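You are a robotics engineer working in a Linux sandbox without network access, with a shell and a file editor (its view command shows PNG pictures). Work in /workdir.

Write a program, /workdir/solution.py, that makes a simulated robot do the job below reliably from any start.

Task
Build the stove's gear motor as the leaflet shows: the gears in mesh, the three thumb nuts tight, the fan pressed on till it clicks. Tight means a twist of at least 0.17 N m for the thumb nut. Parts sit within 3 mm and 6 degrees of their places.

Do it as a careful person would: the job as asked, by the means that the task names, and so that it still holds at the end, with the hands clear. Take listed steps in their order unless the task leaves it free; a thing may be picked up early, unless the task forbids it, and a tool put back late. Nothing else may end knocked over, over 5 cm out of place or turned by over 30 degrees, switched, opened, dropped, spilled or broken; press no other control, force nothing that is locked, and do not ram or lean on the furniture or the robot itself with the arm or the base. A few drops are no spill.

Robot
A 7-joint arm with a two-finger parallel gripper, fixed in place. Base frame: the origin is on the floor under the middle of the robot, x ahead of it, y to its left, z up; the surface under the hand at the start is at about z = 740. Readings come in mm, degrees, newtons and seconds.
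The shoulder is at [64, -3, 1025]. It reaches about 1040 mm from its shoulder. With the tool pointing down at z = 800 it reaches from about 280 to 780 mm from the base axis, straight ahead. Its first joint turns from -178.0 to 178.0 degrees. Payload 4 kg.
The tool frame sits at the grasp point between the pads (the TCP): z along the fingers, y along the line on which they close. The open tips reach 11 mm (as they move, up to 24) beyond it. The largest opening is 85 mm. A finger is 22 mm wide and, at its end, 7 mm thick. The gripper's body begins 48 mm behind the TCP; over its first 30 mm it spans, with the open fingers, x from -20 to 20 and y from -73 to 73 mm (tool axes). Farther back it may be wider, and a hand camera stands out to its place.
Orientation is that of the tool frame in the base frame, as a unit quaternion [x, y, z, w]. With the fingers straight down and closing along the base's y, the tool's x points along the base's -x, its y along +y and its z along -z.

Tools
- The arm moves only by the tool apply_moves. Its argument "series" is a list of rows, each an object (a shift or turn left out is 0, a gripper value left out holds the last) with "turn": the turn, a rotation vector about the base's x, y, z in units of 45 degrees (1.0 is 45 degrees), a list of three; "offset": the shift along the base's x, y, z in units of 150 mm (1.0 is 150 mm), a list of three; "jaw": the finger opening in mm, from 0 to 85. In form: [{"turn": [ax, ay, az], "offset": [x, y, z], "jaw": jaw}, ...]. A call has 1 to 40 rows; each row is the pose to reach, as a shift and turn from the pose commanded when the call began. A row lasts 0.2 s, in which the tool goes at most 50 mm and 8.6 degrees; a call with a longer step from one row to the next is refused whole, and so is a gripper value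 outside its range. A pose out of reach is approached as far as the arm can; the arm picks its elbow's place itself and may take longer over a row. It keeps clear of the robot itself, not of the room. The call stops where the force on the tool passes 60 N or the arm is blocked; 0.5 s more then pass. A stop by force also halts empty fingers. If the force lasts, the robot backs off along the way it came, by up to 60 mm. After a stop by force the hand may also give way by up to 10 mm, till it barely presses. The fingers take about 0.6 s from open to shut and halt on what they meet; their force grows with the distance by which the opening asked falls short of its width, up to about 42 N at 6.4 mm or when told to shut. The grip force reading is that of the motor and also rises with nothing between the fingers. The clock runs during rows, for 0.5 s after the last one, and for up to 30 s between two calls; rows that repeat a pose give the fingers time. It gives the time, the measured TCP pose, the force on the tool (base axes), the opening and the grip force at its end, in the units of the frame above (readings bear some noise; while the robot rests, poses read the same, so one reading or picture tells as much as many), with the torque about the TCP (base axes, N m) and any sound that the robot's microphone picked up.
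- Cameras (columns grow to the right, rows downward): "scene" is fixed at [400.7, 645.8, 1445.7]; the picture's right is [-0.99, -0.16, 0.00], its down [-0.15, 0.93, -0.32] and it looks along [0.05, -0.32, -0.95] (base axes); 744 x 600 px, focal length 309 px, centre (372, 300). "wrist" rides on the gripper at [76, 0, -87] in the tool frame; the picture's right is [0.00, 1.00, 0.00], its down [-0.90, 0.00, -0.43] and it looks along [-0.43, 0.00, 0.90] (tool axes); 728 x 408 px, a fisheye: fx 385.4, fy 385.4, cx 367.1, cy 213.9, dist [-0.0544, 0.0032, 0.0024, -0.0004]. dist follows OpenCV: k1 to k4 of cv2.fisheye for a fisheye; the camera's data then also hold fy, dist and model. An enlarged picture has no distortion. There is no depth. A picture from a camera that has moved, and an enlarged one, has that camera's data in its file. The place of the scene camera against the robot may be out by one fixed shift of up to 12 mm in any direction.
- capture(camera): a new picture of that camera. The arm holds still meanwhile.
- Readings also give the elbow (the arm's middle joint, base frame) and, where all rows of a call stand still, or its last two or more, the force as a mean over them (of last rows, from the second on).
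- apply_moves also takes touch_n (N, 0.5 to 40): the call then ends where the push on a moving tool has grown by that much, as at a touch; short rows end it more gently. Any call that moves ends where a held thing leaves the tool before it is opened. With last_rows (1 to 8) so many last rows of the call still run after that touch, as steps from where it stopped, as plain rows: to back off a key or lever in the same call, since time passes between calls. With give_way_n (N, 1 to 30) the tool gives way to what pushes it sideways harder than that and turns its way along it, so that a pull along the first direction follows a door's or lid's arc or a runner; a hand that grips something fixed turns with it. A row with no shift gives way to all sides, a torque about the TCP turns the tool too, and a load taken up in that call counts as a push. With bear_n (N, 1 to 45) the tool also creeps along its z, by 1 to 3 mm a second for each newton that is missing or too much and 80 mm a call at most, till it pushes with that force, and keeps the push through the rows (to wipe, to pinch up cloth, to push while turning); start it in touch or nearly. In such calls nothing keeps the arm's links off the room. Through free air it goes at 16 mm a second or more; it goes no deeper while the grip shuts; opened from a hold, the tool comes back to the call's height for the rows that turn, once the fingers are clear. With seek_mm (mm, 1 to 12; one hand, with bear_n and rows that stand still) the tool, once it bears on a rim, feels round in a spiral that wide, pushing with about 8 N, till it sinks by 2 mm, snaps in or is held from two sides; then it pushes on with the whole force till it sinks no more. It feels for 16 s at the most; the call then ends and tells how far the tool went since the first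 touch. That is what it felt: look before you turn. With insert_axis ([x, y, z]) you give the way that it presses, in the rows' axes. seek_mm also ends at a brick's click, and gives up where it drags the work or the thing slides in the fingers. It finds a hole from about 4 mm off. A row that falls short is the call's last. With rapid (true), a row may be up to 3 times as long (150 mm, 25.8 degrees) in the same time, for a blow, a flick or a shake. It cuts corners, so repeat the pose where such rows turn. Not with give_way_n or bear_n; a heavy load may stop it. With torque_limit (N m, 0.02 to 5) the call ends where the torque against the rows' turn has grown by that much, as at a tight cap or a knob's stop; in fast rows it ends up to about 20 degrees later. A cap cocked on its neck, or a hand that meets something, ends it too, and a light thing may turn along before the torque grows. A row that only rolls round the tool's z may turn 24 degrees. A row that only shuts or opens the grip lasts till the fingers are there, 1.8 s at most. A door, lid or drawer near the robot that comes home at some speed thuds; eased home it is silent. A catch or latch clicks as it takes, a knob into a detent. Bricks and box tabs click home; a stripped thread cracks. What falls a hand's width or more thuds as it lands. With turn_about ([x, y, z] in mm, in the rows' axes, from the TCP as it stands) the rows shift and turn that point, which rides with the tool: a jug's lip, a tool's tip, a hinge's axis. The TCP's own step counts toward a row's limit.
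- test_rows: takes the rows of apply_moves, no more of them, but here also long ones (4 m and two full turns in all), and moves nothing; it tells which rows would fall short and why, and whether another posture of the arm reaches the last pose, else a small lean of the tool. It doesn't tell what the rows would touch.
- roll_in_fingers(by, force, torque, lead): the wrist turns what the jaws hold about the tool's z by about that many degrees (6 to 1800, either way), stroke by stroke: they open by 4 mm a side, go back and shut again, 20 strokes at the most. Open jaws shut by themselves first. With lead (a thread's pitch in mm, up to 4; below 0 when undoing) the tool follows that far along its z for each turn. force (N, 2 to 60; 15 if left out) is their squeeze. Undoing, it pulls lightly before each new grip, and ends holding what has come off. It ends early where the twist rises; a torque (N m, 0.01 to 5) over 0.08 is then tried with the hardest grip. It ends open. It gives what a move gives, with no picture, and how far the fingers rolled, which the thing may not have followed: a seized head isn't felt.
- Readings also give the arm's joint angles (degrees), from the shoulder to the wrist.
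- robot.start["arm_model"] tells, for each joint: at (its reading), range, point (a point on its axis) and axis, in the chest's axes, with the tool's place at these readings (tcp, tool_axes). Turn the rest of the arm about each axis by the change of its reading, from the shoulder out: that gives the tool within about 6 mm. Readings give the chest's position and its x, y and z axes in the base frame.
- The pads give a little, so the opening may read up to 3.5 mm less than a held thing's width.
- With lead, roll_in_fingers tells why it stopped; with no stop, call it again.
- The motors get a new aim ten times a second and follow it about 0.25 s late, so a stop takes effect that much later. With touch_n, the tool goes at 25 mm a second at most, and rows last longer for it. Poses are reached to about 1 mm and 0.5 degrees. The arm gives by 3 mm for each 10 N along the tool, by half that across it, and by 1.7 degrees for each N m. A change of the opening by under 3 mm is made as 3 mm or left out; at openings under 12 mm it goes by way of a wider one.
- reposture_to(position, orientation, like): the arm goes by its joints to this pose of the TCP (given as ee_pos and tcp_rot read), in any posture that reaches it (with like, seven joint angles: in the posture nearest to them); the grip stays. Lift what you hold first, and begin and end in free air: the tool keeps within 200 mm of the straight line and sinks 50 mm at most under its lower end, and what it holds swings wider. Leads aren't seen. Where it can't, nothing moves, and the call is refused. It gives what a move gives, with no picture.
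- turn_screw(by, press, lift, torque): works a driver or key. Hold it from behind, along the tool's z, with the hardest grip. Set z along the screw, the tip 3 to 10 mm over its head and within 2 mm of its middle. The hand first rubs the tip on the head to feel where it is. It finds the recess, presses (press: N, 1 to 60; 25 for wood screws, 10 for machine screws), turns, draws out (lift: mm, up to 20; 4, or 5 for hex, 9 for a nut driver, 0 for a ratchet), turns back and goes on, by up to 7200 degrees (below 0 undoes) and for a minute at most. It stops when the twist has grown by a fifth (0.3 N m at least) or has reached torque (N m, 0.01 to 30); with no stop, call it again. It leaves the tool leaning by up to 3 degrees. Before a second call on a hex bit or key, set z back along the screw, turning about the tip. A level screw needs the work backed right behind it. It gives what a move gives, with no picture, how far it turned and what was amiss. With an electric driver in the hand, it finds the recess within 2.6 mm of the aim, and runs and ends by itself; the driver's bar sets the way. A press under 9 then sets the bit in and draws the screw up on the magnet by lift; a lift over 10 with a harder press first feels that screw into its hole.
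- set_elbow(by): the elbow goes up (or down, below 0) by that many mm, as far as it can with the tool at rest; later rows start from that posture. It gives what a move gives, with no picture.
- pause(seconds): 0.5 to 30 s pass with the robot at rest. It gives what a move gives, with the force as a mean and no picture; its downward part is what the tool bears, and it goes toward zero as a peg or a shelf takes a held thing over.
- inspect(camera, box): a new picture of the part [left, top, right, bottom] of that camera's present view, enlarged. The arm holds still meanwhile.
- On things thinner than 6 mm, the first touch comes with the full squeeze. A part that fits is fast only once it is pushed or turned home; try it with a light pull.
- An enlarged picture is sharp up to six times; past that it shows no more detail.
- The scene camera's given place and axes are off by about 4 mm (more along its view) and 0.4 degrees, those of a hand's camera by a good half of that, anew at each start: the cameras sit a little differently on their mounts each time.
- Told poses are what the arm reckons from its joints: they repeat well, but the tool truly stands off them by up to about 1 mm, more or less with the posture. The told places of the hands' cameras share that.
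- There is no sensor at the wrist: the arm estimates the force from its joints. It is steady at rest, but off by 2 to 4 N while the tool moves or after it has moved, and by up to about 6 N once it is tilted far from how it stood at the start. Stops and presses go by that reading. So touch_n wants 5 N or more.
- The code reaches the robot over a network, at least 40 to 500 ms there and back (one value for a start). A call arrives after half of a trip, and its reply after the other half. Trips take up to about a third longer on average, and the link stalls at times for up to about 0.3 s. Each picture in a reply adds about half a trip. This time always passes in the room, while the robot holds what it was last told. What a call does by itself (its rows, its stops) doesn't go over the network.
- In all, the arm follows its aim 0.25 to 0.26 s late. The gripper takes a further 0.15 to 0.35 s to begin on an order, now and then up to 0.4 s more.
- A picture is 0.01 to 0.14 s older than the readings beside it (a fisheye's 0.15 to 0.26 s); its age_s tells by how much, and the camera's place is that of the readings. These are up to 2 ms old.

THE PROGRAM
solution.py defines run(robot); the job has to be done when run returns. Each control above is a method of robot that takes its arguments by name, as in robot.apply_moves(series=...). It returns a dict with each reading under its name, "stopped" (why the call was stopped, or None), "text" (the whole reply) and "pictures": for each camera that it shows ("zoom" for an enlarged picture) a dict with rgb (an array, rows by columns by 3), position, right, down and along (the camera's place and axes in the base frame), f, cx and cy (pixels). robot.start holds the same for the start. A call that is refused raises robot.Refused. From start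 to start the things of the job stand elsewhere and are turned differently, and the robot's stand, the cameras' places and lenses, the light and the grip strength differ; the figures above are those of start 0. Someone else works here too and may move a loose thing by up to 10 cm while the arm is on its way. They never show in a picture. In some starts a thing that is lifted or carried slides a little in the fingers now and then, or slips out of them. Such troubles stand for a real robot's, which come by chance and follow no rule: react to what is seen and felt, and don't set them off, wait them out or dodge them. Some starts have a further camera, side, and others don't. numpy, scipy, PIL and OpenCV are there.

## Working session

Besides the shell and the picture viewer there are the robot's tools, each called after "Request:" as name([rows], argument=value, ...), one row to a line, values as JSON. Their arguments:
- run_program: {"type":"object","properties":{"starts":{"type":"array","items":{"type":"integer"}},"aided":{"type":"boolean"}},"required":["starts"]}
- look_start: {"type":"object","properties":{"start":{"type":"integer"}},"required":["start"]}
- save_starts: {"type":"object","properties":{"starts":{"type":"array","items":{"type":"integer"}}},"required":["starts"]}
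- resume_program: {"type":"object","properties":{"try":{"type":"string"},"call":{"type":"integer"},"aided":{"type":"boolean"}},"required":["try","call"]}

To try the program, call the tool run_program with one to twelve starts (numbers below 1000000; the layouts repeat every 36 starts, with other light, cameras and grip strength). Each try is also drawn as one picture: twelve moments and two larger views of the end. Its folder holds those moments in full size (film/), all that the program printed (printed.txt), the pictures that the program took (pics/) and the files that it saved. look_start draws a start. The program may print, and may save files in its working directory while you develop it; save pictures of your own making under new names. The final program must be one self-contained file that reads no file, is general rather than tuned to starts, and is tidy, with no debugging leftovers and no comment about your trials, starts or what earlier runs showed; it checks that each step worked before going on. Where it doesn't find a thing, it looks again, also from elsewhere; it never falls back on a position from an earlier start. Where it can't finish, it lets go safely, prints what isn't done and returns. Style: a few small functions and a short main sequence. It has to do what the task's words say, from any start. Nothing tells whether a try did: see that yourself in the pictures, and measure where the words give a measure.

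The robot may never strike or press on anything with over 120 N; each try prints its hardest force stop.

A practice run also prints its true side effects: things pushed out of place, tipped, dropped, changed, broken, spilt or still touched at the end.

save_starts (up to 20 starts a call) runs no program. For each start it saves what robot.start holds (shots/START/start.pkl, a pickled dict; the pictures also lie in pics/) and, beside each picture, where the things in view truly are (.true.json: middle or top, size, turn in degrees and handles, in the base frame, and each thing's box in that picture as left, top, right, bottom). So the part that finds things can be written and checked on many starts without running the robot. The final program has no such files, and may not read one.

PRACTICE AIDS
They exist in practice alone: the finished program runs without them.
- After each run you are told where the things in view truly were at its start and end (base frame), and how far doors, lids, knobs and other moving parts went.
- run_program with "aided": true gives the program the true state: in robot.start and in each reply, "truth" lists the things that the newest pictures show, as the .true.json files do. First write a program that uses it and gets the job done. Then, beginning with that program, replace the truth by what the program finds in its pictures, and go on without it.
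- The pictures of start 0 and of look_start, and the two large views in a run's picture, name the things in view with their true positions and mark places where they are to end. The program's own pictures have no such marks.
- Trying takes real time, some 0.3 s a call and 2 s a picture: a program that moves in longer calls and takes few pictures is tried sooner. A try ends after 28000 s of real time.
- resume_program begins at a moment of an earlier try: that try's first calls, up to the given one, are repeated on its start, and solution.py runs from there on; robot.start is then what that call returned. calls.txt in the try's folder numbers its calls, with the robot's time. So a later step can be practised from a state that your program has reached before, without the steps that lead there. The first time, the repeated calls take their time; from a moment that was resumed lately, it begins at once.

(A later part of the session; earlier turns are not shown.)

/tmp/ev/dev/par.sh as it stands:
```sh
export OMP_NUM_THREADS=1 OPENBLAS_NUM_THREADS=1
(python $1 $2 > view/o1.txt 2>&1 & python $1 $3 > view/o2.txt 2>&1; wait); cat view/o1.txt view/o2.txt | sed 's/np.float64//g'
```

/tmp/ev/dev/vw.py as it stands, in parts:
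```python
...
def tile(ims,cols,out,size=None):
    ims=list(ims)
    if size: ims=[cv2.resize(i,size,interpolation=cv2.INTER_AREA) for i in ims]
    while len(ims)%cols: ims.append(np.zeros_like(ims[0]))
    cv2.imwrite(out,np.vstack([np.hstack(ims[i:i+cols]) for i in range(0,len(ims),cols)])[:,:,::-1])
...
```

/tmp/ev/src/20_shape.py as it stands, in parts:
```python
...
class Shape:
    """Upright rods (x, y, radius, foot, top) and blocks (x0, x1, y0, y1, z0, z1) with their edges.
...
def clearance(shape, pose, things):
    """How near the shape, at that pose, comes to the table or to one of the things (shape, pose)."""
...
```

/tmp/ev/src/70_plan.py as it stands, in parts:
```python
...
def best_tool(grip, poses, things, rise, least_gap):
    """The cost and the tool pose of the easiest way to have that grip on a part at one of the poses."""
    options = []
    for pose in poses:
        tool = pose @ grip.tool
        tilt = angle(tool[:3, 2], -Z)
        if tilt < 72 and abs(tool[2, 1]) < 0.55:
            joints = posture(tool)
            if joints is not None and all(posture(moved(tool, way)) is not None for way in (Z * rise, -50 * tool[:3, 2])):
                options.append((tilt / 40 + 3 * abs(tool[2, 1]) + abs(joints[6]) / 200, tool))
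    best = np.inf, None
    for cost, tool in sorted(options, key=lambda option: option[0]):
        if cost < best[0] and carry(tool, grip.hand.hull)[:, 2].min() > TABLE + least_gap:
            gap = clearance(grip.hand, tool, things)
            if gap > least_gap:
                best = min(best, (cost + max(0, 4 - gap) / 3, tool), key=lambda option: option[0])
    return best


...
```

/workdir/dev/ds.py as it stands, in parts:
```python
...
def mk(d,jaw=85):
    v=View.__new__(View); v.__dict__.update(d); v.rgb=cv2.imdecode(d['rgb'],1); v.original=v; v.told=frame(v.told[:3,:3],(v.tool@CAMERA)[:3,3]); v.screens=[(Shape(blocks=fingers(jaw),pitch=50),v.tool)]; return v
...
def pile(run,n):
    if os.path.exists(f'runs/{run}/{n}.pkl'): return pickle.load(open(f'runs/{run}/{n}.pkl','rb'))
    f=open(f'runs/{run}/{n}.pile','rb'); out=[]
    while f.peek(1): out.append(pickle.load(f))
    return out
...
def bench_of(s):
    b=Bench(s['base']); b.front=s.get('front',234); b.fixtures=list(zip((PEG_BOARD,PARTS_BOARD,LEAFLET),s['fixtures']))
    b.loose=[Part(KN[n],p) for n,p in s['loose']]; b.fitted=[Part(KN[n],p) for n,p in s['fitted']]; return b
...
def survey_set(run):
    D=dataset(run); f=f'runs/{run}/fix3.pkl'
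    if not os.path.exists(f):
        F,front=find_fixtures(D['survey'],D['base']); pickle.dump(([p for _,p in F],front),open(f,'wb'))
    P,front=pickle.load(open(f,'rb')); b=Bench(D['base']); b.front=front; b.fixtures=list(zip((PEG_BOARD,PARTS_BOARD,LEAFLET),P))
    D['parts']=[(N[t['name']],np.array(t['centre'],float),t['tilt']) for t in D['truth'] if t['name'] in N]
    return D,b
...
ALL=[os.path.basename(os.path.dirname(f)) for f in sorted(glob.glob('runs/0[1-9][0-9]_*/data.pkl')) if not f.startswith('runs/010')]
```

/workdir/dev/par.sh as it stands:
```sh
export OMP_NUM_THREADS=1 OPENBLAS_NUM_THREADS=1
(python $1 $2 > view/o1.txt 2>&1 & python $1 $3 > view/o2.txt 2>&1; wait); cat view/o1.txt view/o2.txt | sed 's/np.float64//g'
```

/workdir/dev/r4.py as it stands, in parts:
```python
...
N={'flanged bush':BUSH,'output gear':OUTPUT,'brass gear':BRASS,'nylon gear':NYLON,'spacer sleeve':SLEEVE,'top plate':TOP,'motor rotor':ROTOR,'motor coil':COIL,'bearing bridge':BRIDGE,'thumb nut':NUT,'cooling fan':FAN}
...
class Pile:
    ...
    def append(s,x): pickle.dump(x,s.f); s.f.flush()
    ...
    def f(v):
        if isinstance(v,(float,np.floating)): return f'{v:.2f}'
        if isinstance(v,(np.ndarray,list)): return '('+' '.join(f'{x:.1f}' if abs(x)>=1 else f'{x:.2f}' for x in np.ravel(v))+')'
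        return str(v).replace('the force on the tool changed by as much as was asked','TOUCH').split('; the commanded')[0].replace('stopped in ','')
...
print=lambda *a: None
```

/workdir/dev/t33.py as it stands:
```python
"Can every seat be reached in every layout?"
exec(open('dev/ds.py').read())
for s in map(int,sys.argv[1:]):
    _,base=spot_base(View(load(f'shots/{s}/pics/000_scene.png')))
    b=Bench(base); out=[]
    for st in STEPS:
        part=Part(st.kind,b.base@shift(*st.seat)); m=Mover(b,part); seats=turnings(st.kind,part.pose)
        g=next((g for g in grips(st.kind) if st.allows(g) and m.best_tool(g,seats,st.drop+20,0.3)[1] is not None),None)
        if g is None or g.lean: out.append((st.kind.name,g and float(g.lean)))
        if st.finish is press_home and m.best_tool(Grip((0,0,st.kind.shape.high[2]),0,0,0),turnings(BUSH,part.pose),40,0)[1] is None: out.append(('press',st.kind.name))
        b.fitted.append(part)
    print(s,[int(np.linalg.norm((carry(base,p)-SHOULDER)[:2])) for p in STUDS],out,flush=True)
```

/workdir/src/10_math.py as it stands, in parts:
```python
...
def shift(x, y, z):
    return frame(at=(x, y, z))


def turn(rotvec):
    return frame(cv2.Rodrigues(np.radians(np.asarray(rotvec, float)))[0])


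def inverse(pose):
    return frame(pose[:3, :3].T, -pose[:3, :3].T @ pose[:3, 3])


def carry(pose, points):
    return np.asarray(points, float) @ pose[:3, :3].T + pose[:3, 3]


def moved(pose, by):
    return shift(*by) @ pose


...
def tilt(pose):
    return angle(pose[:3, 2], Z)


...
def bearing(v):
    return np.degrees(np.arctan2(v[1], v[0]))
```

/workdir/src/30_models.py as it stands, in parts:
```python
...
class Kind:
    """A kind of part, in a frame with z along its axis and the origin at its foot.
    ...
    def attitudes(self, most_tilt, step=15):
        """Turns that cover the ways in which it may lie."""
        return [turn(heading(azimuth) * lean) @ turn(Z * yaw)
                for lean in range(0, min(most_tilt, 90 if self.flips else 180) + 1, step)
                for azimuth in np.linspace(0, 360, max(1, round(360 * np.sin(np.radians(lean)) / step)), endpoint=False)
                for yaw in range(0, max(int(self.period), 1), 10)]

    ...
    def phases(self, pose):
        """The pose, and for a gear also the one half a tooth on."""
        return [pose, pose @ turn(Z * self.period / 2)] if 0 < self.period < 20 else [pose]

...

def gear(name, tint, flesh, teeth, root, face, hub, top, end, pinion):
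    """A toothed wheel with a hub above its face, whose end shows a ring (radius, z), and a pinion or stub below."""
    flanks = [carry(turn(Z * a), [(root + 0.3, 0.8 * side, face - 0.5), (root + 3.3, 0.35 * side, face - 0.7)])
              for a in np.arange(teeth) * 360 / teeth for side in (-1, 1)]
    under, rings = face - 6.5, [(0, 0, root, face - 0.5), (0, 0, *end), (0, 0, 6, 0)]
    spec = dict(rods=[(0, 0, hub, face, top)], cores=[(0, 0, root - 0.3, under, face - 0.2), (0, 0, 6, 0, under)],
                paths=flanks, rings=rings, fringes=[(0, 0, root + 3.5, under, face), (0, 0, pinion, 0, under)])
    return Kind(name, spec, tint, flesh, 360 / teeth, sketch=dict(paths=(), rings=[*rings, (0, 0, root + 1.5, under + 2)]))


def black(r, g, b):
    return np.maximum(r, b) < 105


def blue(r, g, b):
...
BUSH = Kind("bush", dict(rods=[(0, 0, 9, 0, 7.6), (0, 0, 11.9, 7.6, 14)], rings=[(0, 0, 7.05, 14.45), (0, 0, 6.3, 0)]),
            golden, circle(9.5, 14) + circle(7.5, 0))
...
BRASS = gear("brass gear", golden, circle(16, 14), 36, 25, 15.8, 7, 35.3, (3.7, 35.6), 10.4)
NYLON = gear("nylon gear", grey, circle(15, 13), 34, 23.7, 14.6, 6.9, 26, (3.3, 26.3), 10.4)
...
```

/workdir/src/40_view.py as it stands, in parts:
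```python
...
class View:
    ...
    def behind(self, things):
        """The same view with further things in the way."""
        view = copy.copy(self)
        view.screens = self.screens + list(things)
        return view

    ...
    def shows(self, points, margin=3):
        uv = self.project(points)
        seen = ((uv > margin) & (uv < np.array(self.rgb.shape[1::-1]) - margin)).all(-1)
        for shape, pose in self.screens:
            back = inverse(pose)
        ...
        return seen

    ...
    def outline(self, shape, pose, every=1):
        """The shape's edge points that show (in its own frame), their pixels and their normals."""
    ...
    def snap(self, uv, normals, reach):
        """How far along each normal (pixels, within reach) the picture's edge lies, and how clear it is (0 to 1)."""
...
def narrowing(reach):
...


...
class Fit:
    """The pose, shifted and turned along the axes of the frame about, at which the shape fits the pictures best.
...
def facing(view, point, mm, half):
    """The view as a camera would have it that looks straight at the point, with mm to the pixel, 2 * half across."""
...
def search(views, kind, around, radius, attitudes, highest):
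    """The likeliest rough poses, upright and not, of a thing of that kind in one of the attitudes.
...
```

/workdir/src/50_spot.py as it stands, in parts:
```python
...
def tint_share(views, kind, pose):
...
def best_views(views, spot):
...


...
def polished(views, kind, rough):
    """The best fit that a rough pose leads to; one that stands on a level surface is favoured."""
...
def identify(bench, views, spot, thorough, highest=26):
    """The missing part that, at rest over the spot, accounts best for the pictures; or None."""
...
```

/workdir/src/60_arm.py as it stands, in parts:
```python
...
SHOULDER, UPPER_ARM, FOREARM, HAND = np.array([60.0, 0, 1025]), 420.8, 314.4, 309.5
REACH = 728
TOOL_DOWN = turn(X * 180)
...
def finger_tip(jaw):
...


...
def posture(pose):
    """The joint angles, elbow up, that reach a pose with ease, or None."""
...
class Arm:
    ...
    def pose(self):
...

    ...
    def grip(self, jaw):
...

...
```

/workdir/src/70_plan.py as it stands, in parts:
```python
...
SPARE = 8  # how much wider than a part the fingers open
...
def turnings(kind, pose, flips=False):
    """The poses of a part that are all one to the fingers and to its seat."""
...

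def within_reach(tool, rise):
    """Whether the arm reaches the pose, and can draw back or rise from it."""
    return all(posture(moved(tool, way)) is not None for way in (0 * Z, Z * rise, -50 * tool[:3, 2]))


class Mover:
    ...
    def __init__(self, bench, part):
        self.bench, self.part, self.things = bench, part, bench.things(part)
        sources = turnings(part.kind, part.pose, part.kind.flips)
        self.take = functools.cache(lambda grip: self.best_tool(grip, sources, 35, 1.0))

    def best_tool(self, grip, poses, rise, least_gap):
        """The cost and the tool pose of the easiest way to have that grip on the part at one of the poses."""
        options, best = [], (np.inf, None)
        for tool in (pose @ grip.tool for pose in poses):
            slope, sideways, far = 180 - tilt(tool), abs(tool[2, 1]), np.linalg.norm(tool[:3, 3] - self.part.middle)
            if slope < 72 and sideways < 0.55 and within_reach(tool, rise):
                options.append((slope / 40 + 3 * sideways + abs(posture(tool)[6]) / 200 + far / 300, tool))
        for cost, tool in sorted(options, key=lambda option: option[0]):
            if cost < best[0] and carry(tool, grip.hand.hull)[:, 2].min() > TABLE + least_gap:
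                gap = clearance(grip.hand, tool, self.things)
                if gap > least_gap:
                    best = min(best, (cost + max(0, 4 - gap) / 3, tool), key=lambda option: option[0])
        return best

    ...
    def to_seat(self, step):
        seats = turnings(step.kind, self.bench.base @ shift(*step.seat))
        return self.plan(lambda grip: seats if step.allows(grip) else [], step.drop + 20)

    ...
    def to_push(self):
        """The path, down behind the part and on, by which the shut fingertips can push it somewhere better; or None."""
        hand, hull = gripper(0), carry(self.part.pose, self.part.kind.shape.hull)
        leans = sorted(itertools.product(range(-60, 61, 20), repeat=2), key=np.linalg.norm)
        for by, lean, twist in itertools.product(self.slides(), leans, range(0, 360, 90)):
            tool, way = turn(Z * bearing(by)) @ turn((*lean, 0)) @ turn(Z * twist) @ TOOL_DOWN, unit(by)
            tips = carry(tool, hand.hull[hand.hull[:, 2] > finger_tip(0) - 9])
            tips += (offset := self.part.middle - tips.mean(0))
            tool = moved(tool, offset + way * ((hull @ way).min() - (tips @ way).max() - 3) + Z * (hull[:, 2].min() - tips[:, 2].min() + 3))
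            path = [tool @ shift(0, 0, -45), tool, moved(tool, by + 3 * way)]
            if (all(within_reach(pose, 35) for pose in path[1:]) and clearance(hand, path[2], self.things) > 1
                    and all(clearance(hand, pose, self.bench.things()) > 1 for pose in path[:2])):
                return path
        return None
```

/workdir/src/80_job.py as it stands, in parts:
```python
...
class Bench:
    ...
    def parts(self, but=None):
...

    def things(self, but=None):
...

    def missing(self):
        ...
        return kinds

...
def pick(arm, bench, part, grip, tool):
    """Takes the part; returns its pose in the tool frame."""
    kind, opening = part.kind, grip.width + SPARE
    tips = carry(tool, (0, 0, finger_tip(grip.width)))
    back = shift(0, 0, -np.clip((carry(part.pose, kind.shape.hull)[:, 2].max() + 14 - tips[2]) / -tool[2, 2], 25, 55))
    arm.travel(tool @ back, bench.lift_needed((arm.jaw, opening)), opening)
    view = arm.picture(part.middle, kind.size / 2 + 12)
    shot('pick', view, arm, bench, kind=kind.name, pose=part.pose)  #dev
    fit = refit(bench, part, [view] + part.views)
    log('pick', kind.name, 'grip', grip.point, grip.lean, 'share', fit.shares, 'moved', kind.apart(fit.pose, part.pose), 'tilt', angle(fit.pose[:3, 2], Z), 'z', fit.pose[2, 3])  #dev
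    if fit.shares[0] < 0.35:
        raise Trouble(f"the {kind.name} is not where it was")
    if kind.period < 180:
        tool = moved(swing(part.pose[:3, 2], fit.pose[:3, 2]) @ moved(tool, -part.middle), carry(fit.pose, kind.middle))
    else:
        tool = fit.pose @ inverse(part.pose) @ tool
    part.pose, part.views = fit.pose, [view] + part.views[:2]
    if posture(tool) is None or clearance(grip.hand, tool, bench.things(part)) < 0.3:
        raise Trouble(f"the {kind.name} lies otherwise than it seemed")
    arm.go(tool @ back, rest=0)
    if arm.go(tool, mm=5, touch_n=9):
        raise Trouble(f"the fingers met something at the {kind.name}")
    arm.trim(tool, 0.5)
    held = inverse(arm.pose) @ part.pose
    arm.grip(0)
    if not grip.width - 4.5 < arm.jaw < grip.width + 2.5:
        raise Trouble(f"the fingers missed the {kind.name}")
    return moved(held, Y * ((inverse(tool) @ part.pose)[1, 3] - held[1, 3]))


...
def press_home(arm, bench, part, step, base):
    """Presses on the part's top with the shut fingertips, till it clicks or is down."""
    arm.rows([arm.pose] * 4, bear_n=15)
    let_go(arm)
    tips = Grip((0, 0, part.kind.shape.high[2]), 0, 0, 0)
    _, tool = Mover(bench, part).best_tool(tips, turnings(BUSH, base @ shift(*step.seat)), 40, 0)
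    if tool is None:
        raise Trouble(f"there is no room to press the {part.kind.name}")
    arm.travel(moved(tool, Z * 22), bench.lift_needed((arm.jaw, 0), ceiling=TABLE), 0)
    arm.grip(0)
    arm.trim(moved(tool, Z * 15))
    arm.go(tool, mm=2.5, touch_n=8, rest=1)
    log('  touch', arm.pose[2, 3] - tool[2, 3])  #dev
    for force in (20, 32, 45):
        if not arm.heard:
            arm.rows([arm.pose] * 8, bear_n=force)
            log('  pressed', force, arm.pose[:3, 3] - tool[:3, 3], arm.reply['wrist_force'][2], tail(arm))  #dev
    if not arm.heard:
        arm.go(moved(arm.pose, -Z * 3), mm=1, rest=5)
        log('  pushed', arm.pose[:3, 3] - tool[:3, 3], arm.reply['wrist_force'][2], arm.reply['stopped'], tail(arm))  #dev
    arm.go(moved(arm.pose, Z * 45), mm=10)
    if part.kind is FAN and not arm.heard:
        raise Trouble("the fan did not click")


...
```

```bash
cd /workdir; python - <<'E'
import re
p='src/70_plan.py'; s=open(p).read()
s=s.replace('''def within_reach(tool, rise):
    """Whether the arm reaches the pose, and can draw back or rise from it."""
    return all(posture(moved(tool, way)) is not None for way in (0 * Z, Z * rise, -50 * tool[:3, 2]))
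''','''def standoff(kind, pose, grip):
    """The shift of the tool, back from its grip, that takes the fingertips clear above the part."""
    tool = pose @ grip.tool
    overlap = carry(pose, kind.shape.hull)[:, 2].max() - carry(tool, (0, 0, finger_tip(grip.width)))[2]
    return shift(0, 0, -np.clip((overlap + 14) / -tool[2, 2], 25, 55))


def within_reach(*poses):
    return all(posture(pose) is not None for pose in poses)
''')
s=s.replace('''        for tool in (pose @ grip.tool for pose in poses):
            slope, sideways, far = 180 - tilt(tool), abs(tool[2, 1]), np.linalg.norm(tool[:3, 3] - self.part.middle)
            if slope < 72 and sideways < 0.55 and within_reach(tool, rise):
''','''        for pose in poses:
            tool = pose @ grip.tool
            slope, sideways, far = 180 - tilt(tool), abs(tool[2, 1]), np.linalg.norm(tool[:3, 3] - self.part.middle)
            if (slope < 72 and sideways < 0.55 and within_reach(tool, moved(tool, Z * rise))
                    and within_reach(tool @ standoff(self.part.kind, pose, grip))):
''')
s=s.replace("step.drop + 20)","step.drop + 16)")
s=s.replace("self.best_tool(grip, sources, 35, 1.0)","self.best_tool(grip, sources, 25, 1.0)")
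s=s.replace('''            if (all(within_reach(pose, 35) for pose in path[1:]) and clearance(hand, path[2], self.things) > 1
''','''            if (within_reach(*path, path[2] @ shift(0, 0, -45)) and clearance(hand, path[2], self.things) > 1
''')
open(p,'w').write(s)
p='src/80_job.py'; s=open(p).read()
s=s.replace('''    kind, opening = part.kind, grip.width + SPARE
    tips = carry(tool, (0, 0, finger_tip(grip.width)))
    back = shift(0, 0, -np.clip((carry(part.pose, kind.shape.hull)[:, 2].max() + 14 - tips[2]) / -tool[2, 2], 25, 55))
''','''    kind, opening = part.kind, grip.width + SPARE
    back = standoff(kind, tool @ inverse(grip.tool), grip)
''')
s=s.replace("turnings(BUSH, base @ shift(*step.seat)), 40, 0)","turnings(BUSH, base @ shift(*step.seat)), 25, 0)")
open(p,'w').write(s)
p='src/60_arm.py'; s=open(p).read()
s=s.replace("REACH = 728","REACH = 730")
open(p,'w').write(s)
E
sed -i 's/st.drop+20/st.drop+16/; s/turnings(BUSH,part.pose),40,0/turnings(BUSH,part.pose),25,0/' dev/t33.py; time python dev/t33.py $(seq 0 35)
```

```text
0 [517, 574, 489] []
1 [608, 688, 606] []
2 [513, 573, 488] []
3 [514, 586, 504] []
4 [520, 571, 485] []
5 [567, 637, 553] []
6 [530, 605, 523] []
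7 [562, 646, 566] []
8 [523, 605, 524] []
9 [562, 619, 533] []
10 [575, 647, 564] []
11 [529, 579, 492] []
12 [565, 645, 564] []
13 [558, 660, 586] []
14 [567, 636, 552] []
15 [451, 530, 450] []
16 [512, 544, 456] []
17 [576, 619, 532] []
18 [571, 572, 485] []
19 [454, 519, 435] []
20 [524, 565, 478] []
21 [449, 521, 439] []
22 [591, 628, 540] []
23 [628, 697, 613] [('sleeve', -7.5)]
24 [525, 583, 498] []
25 [620, 685, 601] []
26 [530, 622, 544] []
27 [524, 609, 529] []
28 [579, 558, 475] []
29 [584, 618, 530] []
30 [519, 579, 493] []
31 [461, 507, 421] []
32 [558, 620, 535] []
33 [455, 513, 428] []
34 [575, 647, 564] []
35 [513, 583, 500] []
real	1m14.771s
user	1m18.728s
sys	0m0.436s
```

```bash
cd /workdir; sed -i 's/self.best_tool(grip, sources, 25, 1.0)/self.best_tool(grip, sources, 35, 1.0)/' src/70_plan.py; cat dev/vw.py | head -60; grep -n "nylon" runs/027_start84/log.txt | head -40 | cut -c1-220
```

```text
"dev helpers: load pictures, draw"
import json,glob,sys,os
import numpy as np, cv2
def load(path):
    p={k:(np.array(v) if isinstance(v,list) else v) for k,v in json.load(open(path.replace('.png','.json'))).items()}
    p['rgb']=cv2.imread(path)[:,:,::-1].copy(); return p
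def tile(ims,cols,out,size=None):
    ims=list(ims)
    if size: ims=[cv2.resize(i,size,interpolation=cv2.INTER_AREA) for i in ims]
    while len(ims)%cols: ims.append(np.zeros_like(ims[0]))
    cv2.imwrite(out,np.vstack([np.hstack(ims[i:i+cols]) for i in range(0,len(ims),cols)])[:,:,::-1])
def ortho(pic,origin,ex,ey,half,scale=8,grid=5):
    "rectify picture on plane origin+ex*u+ey*v; half=(hu,hv) mm"
    u=np.arange(-half[0]*scale,half[0]*scale+1)/scale; v=np.arange(half[1]*scale,-half[1]*scale-1,-1)/scale
    P=np.array(origin)+u[None,:,None]*np.array(ex)+v[:,None,None]*np.array(ey)-pic['position']
    z=P@pic['along']; mx=pic['cx']+pic['f']*(P@pic['right'])/z-0.5; my=pic['cy']+pic['f']*(P@pic['down'])/z-0.5
    im=cv2.remap(pic['rgb'],mx.astype('f4'),my.astype('f4'),cv2.INTER_LINEAR)
    if grid:
        o=im.copy()
        for k in np.arange(-1000,1000,grid):
            if abs(k)<=half[0]:
                x=int(round((k+half[0])*scale)); cv2.line(o,(x,0),(x,o.shape[0]),(0,160,255),1)
                if k%(2*grid)==0: cv2.putText(im,str(k),(x+1,10),0,0.35,(255,0,255),1);cv2.putText(o,str(k),(x+1,10),0,0.35,(255,0,255),1)
            if abs(k)<=half[1]:
                y=int(round((half[1]-k)*scale)); cv2.line(o,(0,y),(o.shape[1],y),(0,160,255),1)
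                if k%(2*grid)==0: cv2.putText(im,str(k),(1,y-1),0,0.35,(255,0,255),1);cv2.putText(o,str(k),(1,y-1),0,0.35,(255,0,255),1)
        im=cv2.addWeighted(im,0.65,o,0.35,0)
    return im
11: found nylon gear 0.75 at (495.3 501.2 755.0) tilt 5.64 [err -1 -1 1 t6]
67:== step 3 nylon gear t 840.30 call 367
68:pick nylon gear grip (0.00 0.00 21.5) 0.00 share (0.74 0.67 0.82 0.74) moved 0.74 tilt 5.26 z 741.55
69:  LET FALL nylon gear 69.18 (9.3 29.4 107.5)
71: found nylon gear 0.65 at (608.2 452.1 756.6) tilt 0.28 [err -1 -1 4 t180]
72:pick nylon gear grip (0.00 0.00 21.5) 0.00 share (0.62 0.64 0.69 0.60) moved 0.50 tilt 0.38 z 743.20
73:TROUBLE the fingers missed the nylon gear jaw 20.70 at (608.2 451.6 784.3) t 916.80
74: found nylon gear 0.72 at (608.4 451.6 756.1) tilt 0.29 [err -1 -0 3 t180]
75:pick nylon gear grip (0.00 0.00 21.5) 0.00 share (0.64 0.77 0.60 0.77) moved 0.52 tilt 0.29 z 742.63
76:TROUBLE the fingers missed the nylon gear jaw 20.70 at (608.3 451.9 784.2) t 959.40
77: found nylon gear 0.71 at (608.4 451.9 756.6) tilt 0.20 [err -1 -0 4 t180]
78:pick nylon gear grip (0.00 0.00 21.5) 0.00 share (0.63 0.79 0.63 0.71) moved 0.64 tilt 0.23 z 742.92
79:TROUBLE the fingers missed the nylon gear jaw 20.70 at (608.3 451.4 784.7) t 1002.50
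80: found nylon gear 0.72 at (608.9 451.3 756.2) tilt 0.37 [err -0 -1 3 t180]
81:pick nylon gear grip (0.00 0.00 21.5) 0.00 share (0.63 0.79 0.59 0.75) moved 0.54 tilt 0.34 z 742.91
82:TROUBLE the fingers missed the nylon gear jaw 20.70 at (608.1 451.0 784.4) t 1048.80
83: found nylon gear 0.71 at (608.8 452.0 756.5) tilt 0.11 [err -0 0 4 t180]
84:pick nylon gear grip (0.00 0.00 21.5) 0.00 share (0.01 0.79 0.62 0.72) moved 0.25 tilt 0.11 z 743.13
85:TROUBLE the nylon gear is not where it was jaw 21.50 at (608.9 452.1 809.8) t 1088.20
86: found nylon gear 0.68 at (555.0 493.2 756.1) tilt 0.23 [err -1 -1 3 t180]
87:pick nylon gear grip (0.00 0.00 21.5) 0.00 share (0.63 0.80 0.62 0.60) moved 0.46 tilt 0.27 z 742.66
88:TROUBLE the fingers missed the nylon gear jaw 20.70 at (555.0 492.9 784.3) t 1129.30
89: found nylon gear 0.71 at (555.4 493.2 756.4) tilt 0.24 [err -1 -1 3 t180]
90:pick nylon gear grip (0.00 0.00 21.5) 0.00 share (0.64 0.75 0.78 0.60) moved 0.49 tilt 0.29 z 742.98
91:TROUBLE the fingers missed the nylon gear jaw 20.70 at (555.3 493.2 784.6) t 1174.50
92: found nylon gear 0.71 at (555.3 493.1 756.6) tilt 0.11 [err -1 -1 4 t180]
93:pick nylon gear grip (0.00 0.00 21.5) 0.00 share (0.64 0.80 0.65 0.67) moved 0.53 tilt 0.21 z 743.11
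94:TROUBLE the fingers missed the nylon gear jaw 20.70 at (555.6 492.8 784.9) t 1224.20
95: found nylon gear 0.72 at (556.2 492.5 756.3) tilt 0.28 [err 0 -2 3 t180]
96:pick nylon gear grip (0.00 0.00 21.5) 0.00 share (0.62 0.77 0.76 0.58) moved 0.61 tilt 0.33 z 742.85
97:TROUBLE the fingers missed the nylon gear jaw 20.70 at (556.2 492.6 784.3) t 1265.30
98: found nylon gear 0.71 at (556.3 492.6 756.5) tilt 0.18 [err 0 -1 3 t180]
99:pick nylon gear grip (0.00 0.00 21.5) 0.00 share (0.64 0.78 0.62 0.72) moved 0.61 tilt 0.26 z 743.22
100:TROUBLE the fingers missed the nylon gear jaw 20.70 at (555.4 492.6 784.5) t 1314.80
101: found nylon gear 0.72 at (556.0 492.4 756.1) tilt 0.26 [err 0 -1 3 t180]
102:pick nylon gear grip (0.00 0.00 21.5) 0.00 share (0.64 0.78 0.62 0.71) moved 0.61 tilt 0.31 z 742.57
103:TROUBLE the fingers missed the nylon gear jaw 20.70 at (555.7 492.7 784.9) t 1360.90
104: found nylon gear 0.71 at (555.9 493.0 756.2) tilt 0.26 [err -0 -0 3 t180]
105:pick nylon gear grip (0.00 0.00 21.5) 0.00 share (0.63 0.74 0.77 0.59) moved 0.56 tilt 0.26 z 742.72
106:TROUBLE the fingers missed the nylon gear jaw 20.70 at (555.9 492.4 783.8) t 1404.70
```

View /workdir/view/a.png

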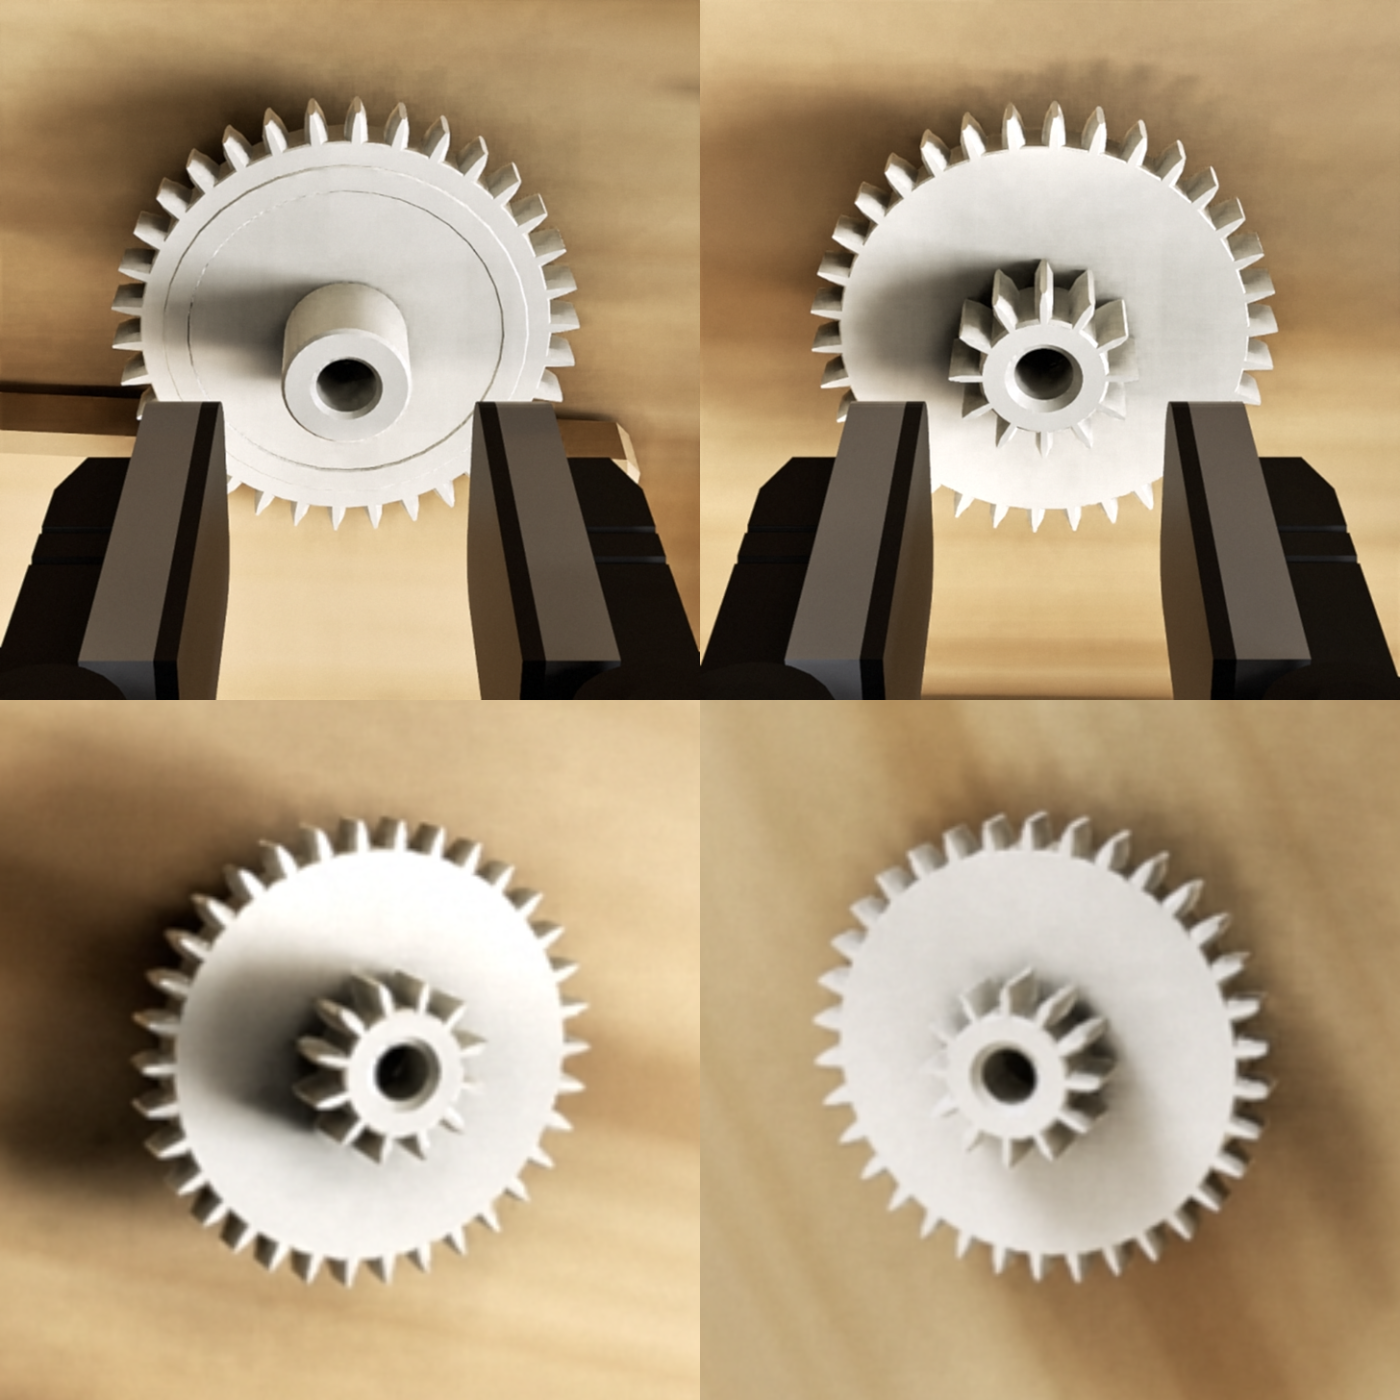

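```bash
cd /workdir; cat > dev/t34.py <<'E'
"underside dims of the nylon gear"
exec(open('dev/ds.py').read())
A=[a for a in pile('027_start84','again')]
out=[]
for i,a in enumerate(A):
    t=[t for t in (a['truth'] or []) if t['name']=='nylon gear' and t['tilt']>170]
    if not t or len(a['views'])!=3: continue
    V=[mk(v) for v in a['views']]; c=np.array(t[0]['centre'],float)
    if np.linalg.norm(V[0].eye-c)>330: continue
    up=max((Fit(V,NYLON.shape,p,p,(3,3,3,1,1,5),narrowing(3)) for p in NYLON.phases(shift(c[0],c[1],743))),key=lambda f:f.share)
    P=shift(*up.pose[:2,3],766.3)@turn(Z*bearing(up.pose[:3,0]))@turn(X*180)
    def ringfit(r,z):
        best=[]
        for rr in np.arange(r-1.2,r+1.21,0.2):
          for zz in np.arange(z-2,z+2.01,0.25):
            sh=Shape(rings=[(0,0,rr,zz)],pitch=0.7); tot=[]
            for v in V:
                _,uv,n=v.outline(sh,P); off,cl=v.snap(uv,n,4); tot.append((cl*np.exp(-0.5*(off/0.7)**2)).mean())
            best.append((np.mean(tot),rr,zz))
        return np.array(max(best))
    def flankfit():
        best=[]
        for zz in np.arange(7,11,0.25):
          for dz in (0,0.2,0.6,1):
            fl=[carry(turn(Z*a),[(24,0.8*s,zz),(27,0.35*s,zz+dz)]) for a in np.arange(34)*360/34 for s in (-1,1)]
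            sh=Shape(paths=fl); tot=[]
            for v in V:
                _,uv,n=v.outline(sh,P); off,cl=v.snap(uv,n,4); tot.append((cl*np.exp(-0.5*(off/0.7)**2)).mean())
            best.append((np.mean(tot),zz,dz))
        return np.array(max(best))
    print(i,f'{up.share:.2f}',up.pose[2,3].round(1),'root',ringfit(23.7,9),'end',ringfit(6,0),'bore',ringfit(3.3,0.5),'flank',flankfit(),flush=True)
    out.append(i)
    if len(out)>4: break
E
python dev/t34.py
```

```text
8 0.72 743.0 root [ 0.63 23.7   9.  ] end [0.61 7.   0.25] bore [0.77 3.1  0.75] flank [0.63 8.5  0.6 ]
9 0.71 743.4 root [ 0.61 23.5   8.25] end [ 0.54  7.   -0.25] bore [0.73 2.9  0.25] flank [0.59 8.25 0.  ]
10 0.71 743.1 root [ 0.53 23.7   9.  ] end [0.55 7.   0.5 ] bore [0.66 3.1  0.75] flank [0.54 8.75 0.2 ]
11 0.71 743.4 root [ 0.66 23.5   8.5 ] end [ 0.58  7.   -0.25] bore [0.77 2.9  0.5 ] flank [0.68 8.25 0.6 ]
12 0.68 743.0 root [ 0.62 23.7   9.25] end [0.59 7.   0.25] bore [0.8  3.1  0.75] flank [0.57 8.5  0.  ]
```

```bash
cd /workdir; cp src/30_models.py /tmp/30_old.py; python - <<'E'
p='src/30_models.py'; s=open(p).read()
a=s.index('def gear('); b=s.index('def black(')
s=s[:a]+'''def gear(name, tint, flesh, teeth, root, face, hub, top, end, pinion):
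    """A toothed wheel with a hub above its face, whose end shows a ring (radius, z), and a pinion or stub below."""
    under = face - 6.5
    flanks = [carry(turn(Z * a), [(root + 0.3, 0.8 * side, z), (root + 3.3, 0.35 * side, z + inward)])
              for a in np.arange(teeth) * 360 / teeth for side in (-1, 1) for z, inward in ((face - 0.5, -0.2), (under + 0.4, 0.2))]
    rings = [(0, 0, root, face - 0.5), (0, 0, root, under + 0.5), (0, 0, *end), (0, 0, hub, 0), (0, 0, end[0] - 0.2, 0)]
    cores = [(0, 0, root - 0.3, under + 0.2, face - 0.2), (0, 0, hub - 0.3, 0, under + 0.2)]
    spec = dict(rods=[(0, 0, hub, face, top)], cores=[*cores, (0, 0, root + 3.5, under + 0.7, face - 1.2)], paths=flanks,
                rings=rings, fringes=[(0, 0, root + 3.5, under, face), (0, 0, pinion, 0, under)])
    sketch = dict(paths=(), cores=cores, rings=[*rings[:1], *rings[2:], (0, 0, root + 1.5, under + 2)])
    return Kind(name, spec, tint, flesh, 360 / teeth, sketch=sketch)


'''+s[b:]
open(p,'w').write(s)
E
cat > dev/t35.py <<'E'
"upright against flipped gear hypotheses"
exec(open('dev/ds.py').read())
def both(kind,V,c):
    res=[]
    for flip in (0,1):
        best=[]
        for dz in (-3,0,3):
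            p=shift(*c)@shift(0,0,dz)@turn(X*180*flip)@shift(*-kind.middle)
            best.append(polished(V,kind,p))
        f=max(best,key=lambda f:f.weight); res.append(f'{f.share:.2f}/{f.weight:.1f} t{tilt(f.pose):.0f} foot {carry(f.pose,kind.shape.hull)[:,2].min():.0f}')
    return res
if sys.argv[1]=='0':
  for i,a in enumerate(pile('027_start84','again')):
    t=[t for t in (a['truth'] or []) if t['name']=='nylon gear' and t['tilt']>170]
    if not t or len(a['views'])!=3 or i%3: continue
    V=[mk(v) for v in a['views']]; c=np.array(t[0]['centre'],float); b=bench_of(a['state'])
    part=identify(b,V,np.r_[c[:2],756],False)
    print(i,int(np.linalg.norm(V[0].eye-c)),both(NYLON,V,c),part and (part.kind.name,round(part.share,2),round(tilt(part.pose))),flush=True)
else:
  for run in ALL[::3]:
    D,b=survey_set(run)
    for k,c,tl in D['parts']:
        if k is NYLON and tl<10:
            V=best_views(D['survey'],c); print(run,tl,both(k,V,c),flush=True)
E
sh dev/par.sh dev/t35.py 0 1
```

```text
9 266 ['0.72/8.1 t0 foot 743', '0.82/9.4 t180 foot 740'] ('nylon gear', (0.82), 180)
12 281 ['0.68/7.4 t0 foot 743', '0.77/8.7 t180 foot 739'] ('nylon gear', (0.77), 180)
15 266 ['0.71/8.1 t0 foot 743', '0.81/9.3 t180 foot 740'] ('nylon gear', (0.81), 180)
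18 266 ['0.71/8.0 t0 foot 743', '0.82/9.4 t180 foot 739'] ('nylon gear', (0.81), 180)
21 266 ['0.70/7.8 t0 foot 743', '0.80/9.1 t180 foot 740'] ('nylon gear', (0.8), 180)
011_start0 5 ['0.82/9.7 t5 foot 753', '0.78/8.6 t175 foot 750']
011_start2 0 ['0.67/7.9 t0 foot 740', '0.74/8.1 t179 foot 739']
011_start27 0 ['0.62/7.0 t0 foot 740', '0.62/6.2 t180 foot 738']
011_start35 0 ['0.64/7.4 t0 foot 740', '0.67/6.9 t180 foot 737']
012_start24 0 ['0.82/10.8 t0 foot 740', '0.78/8.7 t180 foot 737']
013_start12 6 ['0.76/9.0 t5 foot 740', '0.73/8.0 t174 foot 737']
016_start18 0 ['0.73/9.1 t0 foot 740', '0.72/7.7 t180 foot 737']
017_start43 8 ['0.80/9.7 t8 foot 746', '0.77/8.7 t172 foot 743']
017_start61 6 ['0.73/8.4 t6 foot 740', '0.73/7.9 t173 foot 738']
019_start40 0 ['0.71/8.7 t0 foot 740', '0.71/7.6 t180 foot 737']
020_start51 0 ['0.62/6.9 t0 foot 740', '0.60/5.9 t179 foot 737']
020_start65 0 ['0.83/10.9 t0 foot 740', '0.80/9.2 t180 foot 737']
021_start49 0 ['0.64/7.3 t0 foot 740', '0.65/6.7 t180 foot 737']
021_start62 0 ['0.75/9.4 t0 foot 740', '0.75/8.2 t180 foot 738']
021_start68 6 ['0.76/8.9 t6 foot 741', '0.76/8.4 t174 foot 738']
026_start74 0 ['0.73/9.1 t0 foot 740', '0.74/8.2 t179 foot 737']
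026_start85 0 ['0.80/10.4 t0 foot 740', '0.76/8.5 t180 foot 737']
027_start75 0 ['0.82/10.7 t0 foot 740', '0.79/9.0 t180 foot 737']
027_start84 6 ['0.75/8.6 t5 foot 741', '0.72/7.8 t174 foot 738']
027_start96 0 ['0.72/8.9 t0 foot 740', '0.69/7.4 t180 foot 737']
```

```bash
cd /workdir; cat > dev/t36.py <<'E'
"close looks at gears: what does identify say?"
exec(open('dev/t35.py').read().split("if sys.argv[1]")[0])
runs=[os.path.basename(os.path.dirname(f)) for f in sorted(glob.glob('runs/02*/again.pile'))][int(sys.argv[1])::2]
for run in runs:
    seen=[]
    for i,a in enumerate(pile(run,'again')):
        if len(a['views'])!=3: continue
        for t in (a['truth'] or []):
            k=N.get(t['name']); c=np.array(t['centre'],float)
            if k not in (NYLON,BRASS) or c[2]>785 or any(np.linalg.norm(c-s)<5 for s in seen): continue
            V=[mk(v) for v in a['views']]
            if not all(v.shows(c[None],90)[0] for v in V) or np.linalg.norm(V[0].eye-c)>350: continue
            seen.append(c); b=bench_of(a['state']); b.loose=[p for p in b.loose if p.kind is not k]; b.fitted=[p for p in b.fitted if p.kind is not k]
            part=identify(b,V,np.r_[c[:2],756],False)
            print(run,i,k.name,t['tilt'],both(k,V,c) if t['tilt']<12 or t['tilt']>168 else '',part and (part.kind.name,round(part.share,2),round(tilt(part.pose))),flush=True)
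E
time sh dev/par.sh dev/t36.py 0 1
```

```text
026_start72 3 nylon gear 0 ['0.69/8.2 t0 foot 740', '0.68/7.1 t180 foot 737'] ('nylon gear', (0.69), 0)
026_start83 0 nylon gear 21  ('nylon gear', (0.8), 21)
026_start83 2 nylon gear 0 ['0.80/10.5 t0 foot 740', '0.77/8.6 t180 foot 737'] ('nylon gear', (0.8), 0)
026_start86 0 brass gear 16  ('brass gear', (0.78), 16)
026_start86 1 brass gear 0 ['0.80/10.8 t0 foot 740', '0.76/8.7 t180 foot 730'] ('brass gear', (0.8), 0)
026_start86 2 brass gear 5 ['0.74/8.9 t5 foot 741', '0.69/7.5 t174 foot 731'] ('brass gear', (0.74), 5)
027_start75 1 brass gear 137  ('brass gear', (0.76), 138)
027_start75 2 brass gear 0 ['0.81/11.1 t0 foot 740', '0.73/8.1 t179 foot 730'] ('brass gear', (0.81), 0)
027_start80 0 brass gear 0 ['0.83/11.5 t0 foot 740', '0.77/8.9 t180 foot 730'] ('brass gear', (0.83), 0)
027_start80 2 nylon gear 0 ['0.76/9.6 t0 foot 740', '0.72/7.7 t180 foot 737'] ('nylon gear', (0.76), 0)
027_start80 4 brass gear 0 ['0.84/11.7 t0 foot 740', '0.78/9.1 t180 foot 730'] ('brass gear', (0.84), 0)
027_start90 5 brass gear 0 ['0.76/10.1 t0 foot 740', '0.51/4.4 t178 foot 731'] ('brass gear', (0.76), 0)
027_start96 0 brass gear 0 ['0.80/10.8 t0 foot 740', '0.75/8.5 t180 foot 729'] ('brass gear', (0.8), 0)
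026_start73 3 nylon gear 0 ['0.69/8.3 t0 foot 740', '0.68/7.1 t180 foot 737'] ('nylon gear', (0.69), 0)
026_start87 1 nylon gear 0 ['0.84/11.1 t0 foot 740', '0.80/9.1 t180 foot 736'] ('nylon gear', (0.84), 0)
027_start77 2 brass gear 0 ['0.80/10.8 t0 foot 752', '0.75/8.6 t180 foot 742'] ('brass gear', (0.8), 0)
027_start77 5 nylon gear 21  ('nylon gear', (0.78), 21)
027_start84 8 nylon gear 180 ['0.72/8.2 t0 foot 743', '0.83/9.6 t180 foot 739'] ('nylon gear', (0.83), 180)
027_start84 12 nylon gear 180 ['0.68/7.4 t0 foot 743', '0.77/8.7 t180 foot 739'] ('nylon gear', (0.77), 180)
027_start97 2 brass gear 138  None
027_start97 3 brass gear 0 ['0.85/11.8 t0 foot 740', '0.81/9.5 t180 foot 731'] ('brass gear', (0.85), 0)
real	0m48.159s
user	1m16.368s
sys	0m1.044s
```

```bash
cd /workdir; grep -n "brass" runs/027_start97/log.txt | head -20 | cut -c1-200; cat > /tmp/t.py <<'E'
exec(open('dev/t35.py').read().split("if sys.argv[1]")[0])
a=pile('027_start97','again')[2]; V=[mk(v) for v in a['views']]; b=bench_of(a['state'])
t=[t for t in a['truth'] if t['name']=='brass gear'][0]; c=np.array(t['centre'],float); print(c,[k.name for k in b.missing()])
b.loose=[p for p in b.loose if p.kind is not BRASS]
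spot=np.r_[c[:2],756]; views=[v.behind(b.parts()) for v in best_views(V,spot)]
for r in search(views,BRASS,spot,BRASS.size/2+8,BRASS.attitudes(180),26):
    f=polished(views,BRASS,r); print(tilt(r),tilt(f.pose),f.share,f.crosswise,tint_share(views,BRASS,f.pose),clearance(BRASS.shape,f.pose,b.parts()),clearance(BRASS.shape,f.pose,b.things()),carry(f.pose,BRASS.middle)-c)
tile([facing(v,c,0.3,200).rgb for v in V],3,'view/a.png')
E
python /tmp/t.py
```

```text
9: found brass gear 0.74 at (231.3 380.2 759.1) tilt 3.43 [err 0 0 0 t3]
42:== step 2 brass gear t 371.80 call 192
43:pick brass gear grip (0.00 0.00 27.0) 0.00 share (0.74 0.72 0.75 0.74) moved 0.66 tilt 3.02 z 741.20
44:  LET FALL brass gear 72.25 (-16.7 -50.2 87.6)
48: found brass gear 0.56 at (470.8 295.4 758.8) tilt 128.90 [err -0 -1 1 t138]
49:pick brass gear grip (0.00 0.00 12.5) -90.00 share (0.48 0.53 0.57 0.57) moved 0.58 tilt 128.89 z 770.27
51: found brass gear 0.85 at (431.9 465.0 757.8) tilt 0.00 [err -0 0 -0 t0]
52:pick brass gear grip (0.00 0.00 27.0) 0.00 share (0.73 0.83 0.86 0.85) moved 0.38 tilt 0.00 z 740.00
[471. 296. 758.] ['brass gear']
14.999999999999996 21.909998367019163 0.3283931645243527 0.30304063657706237 0.962963 -3.699685800224369 -3.699685800224369 [ 1.1  -4.55 -0.29]
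14.999999999999996 21.35794275434379 0.3392572764539716 0.3184298687237946 0.962963 -3.5222449077772993 -3.5222449077772993 [ 0.3  -4.28  0.58]
135.0 138.02789075826573 0.6915913176775041 0.6561168501389559 0.962963 -8.17501265046294 -8.17501265046294 [-0.49 -0.26 -0.32]
150.0 137.98185174046165 0.6939768411464393 0.6539524516181566 0.96428573 -8.223482419330729 -8.223482419330729 [-0.49 -0.25 -0.34]
```

```bash
cd /workdir; cat >> /tmp/t.py <<'E'
for p in b.loose+b.fitted: print(p.kind.name,p.middle,round(clearance(BRASS.shape,f.pose,[(p.kind.shape,p.pose)]),1),[ (t['centre'],t['tilt']) for t in a['truth'] if N.get(t['name']) is p.kind])
E
python /tmp/t.py | tail -15; sed -n 42,52p runs/027_start97/log.txt | cut -c1-200
```

```text
150.0 137.98185174046165 0.6939768411464393 0.6539524516181566 0.96428573 -8.223482419330729 -8.223482419330729 [-0.49 -0.25 -0.34]
coil [345.82 286.4  753.26] -0.0 [([346.0, 287.0, 754.0], 9)]
top plate [776.04 158.33 774.  ] -0.0 [([776.0, 159.0, 775.0], 0)]
nut [598.8  202.74 747.15] -0.0 [([759.0, -58.0, 759.0], 0), ([599.0, 203.0, 747.0], 0), ([633.0, 27.0, 759.0], 0)]
fan [848.52  42.07 761.9 ] -0.0 [([849.0, 43.0, 762.0], 0)]
nut [758.73 -57.96 759.15] -0.0 [([759.0, -58.0, 759.0], 0), ([599.0, 203.0, 747.0], 0), ([633.0, 27.0, 759.0], 0)]
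sleeve [525.15 547.93 765.25] -0.0 [([235.0, 533.0, 777.0], 0), ([197.0, 489.0, 777.0], 0), ([525.0, 548.0, 765.0], 0)]
bridge [495.46 172.93 759.23] -0.0 [([496.0, 173.0, 759.0], 0)]
nut [632.12  26.41 759.15] -0.0 [([759.0, -58.0, 759.0], 0), ([599.0, 203.0, 747.0], 0), ([633.0, 27.0, 759.0], 0)]
sleeve [234.94 532.37 777.25] -0.0 [([235.0, 533.0, 777.0], 0), ([197.0, 489.0, 777.0], 0), ([525.0, 548.0, 765.0], 0)]
nylon gear [285.64 663.18 754.77] -0.0 [([286.0, 663.0, 755.0], 6)]
sleeve [196.41 489.17 777.25] -0.0 [([235.0, 533.0, 777.0], 0), ([197.0, 489.0, 777.0], 0), ([525.0, 548.0, 765.0], 0)]
rotor [454.6 304.9 779.7] -8.2 [([422.0, 269.0, 753.0], 90)]
bush [541.59 391.82 771.19] -0.0 [([542.0, 392.0, 772.0], 0)]
output gear [541.6  391.67 806.15] -0.0 [([542.0, 392.0, 807.0], 0)]
== step 2 brass gear t 371.80 call 192
pick brass gear grip (0.00 0.00 27.0) 0.00 share (0.74 0.72 0.75 0.74) moved 0.66 tilt 3.02 z 741.20
  LET FALL brass gear 72.25 (-16.7 -50.2 87.6)
TROUBLE let fall jaw 20.40 at (494.6 367.8 877.4) t 395.90
 gone rotor 0.16 0.55
 found rotor 0.59 at (423.0 269.2 752.4) tilt 89.17 [err 1 0 -1 t90]
 found brass gear 0.56 at (470.8 295.4 758.8) tilt 128.90 [err -0 -1 1 t138]
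pick brass gear grip (0.00 0.00 12.5) -90.00 share (0.48 0.53 0.57 0.57) moved 0.58 tilt 128.89 z 770.27
 set down (439.8 460.6 762.1) tilt 29.69 off -0.04 None
 found brass gear 0.85 at (431.9 465.0 757.8) tilt 0.00 [err -0 0 -0 t0]
pick brass gear grip (0.00 0.00 27.0) 0.00 share (0.73 0.83 0.86 0.85) moved 0.38 tilt 0.00 z 740.00
```

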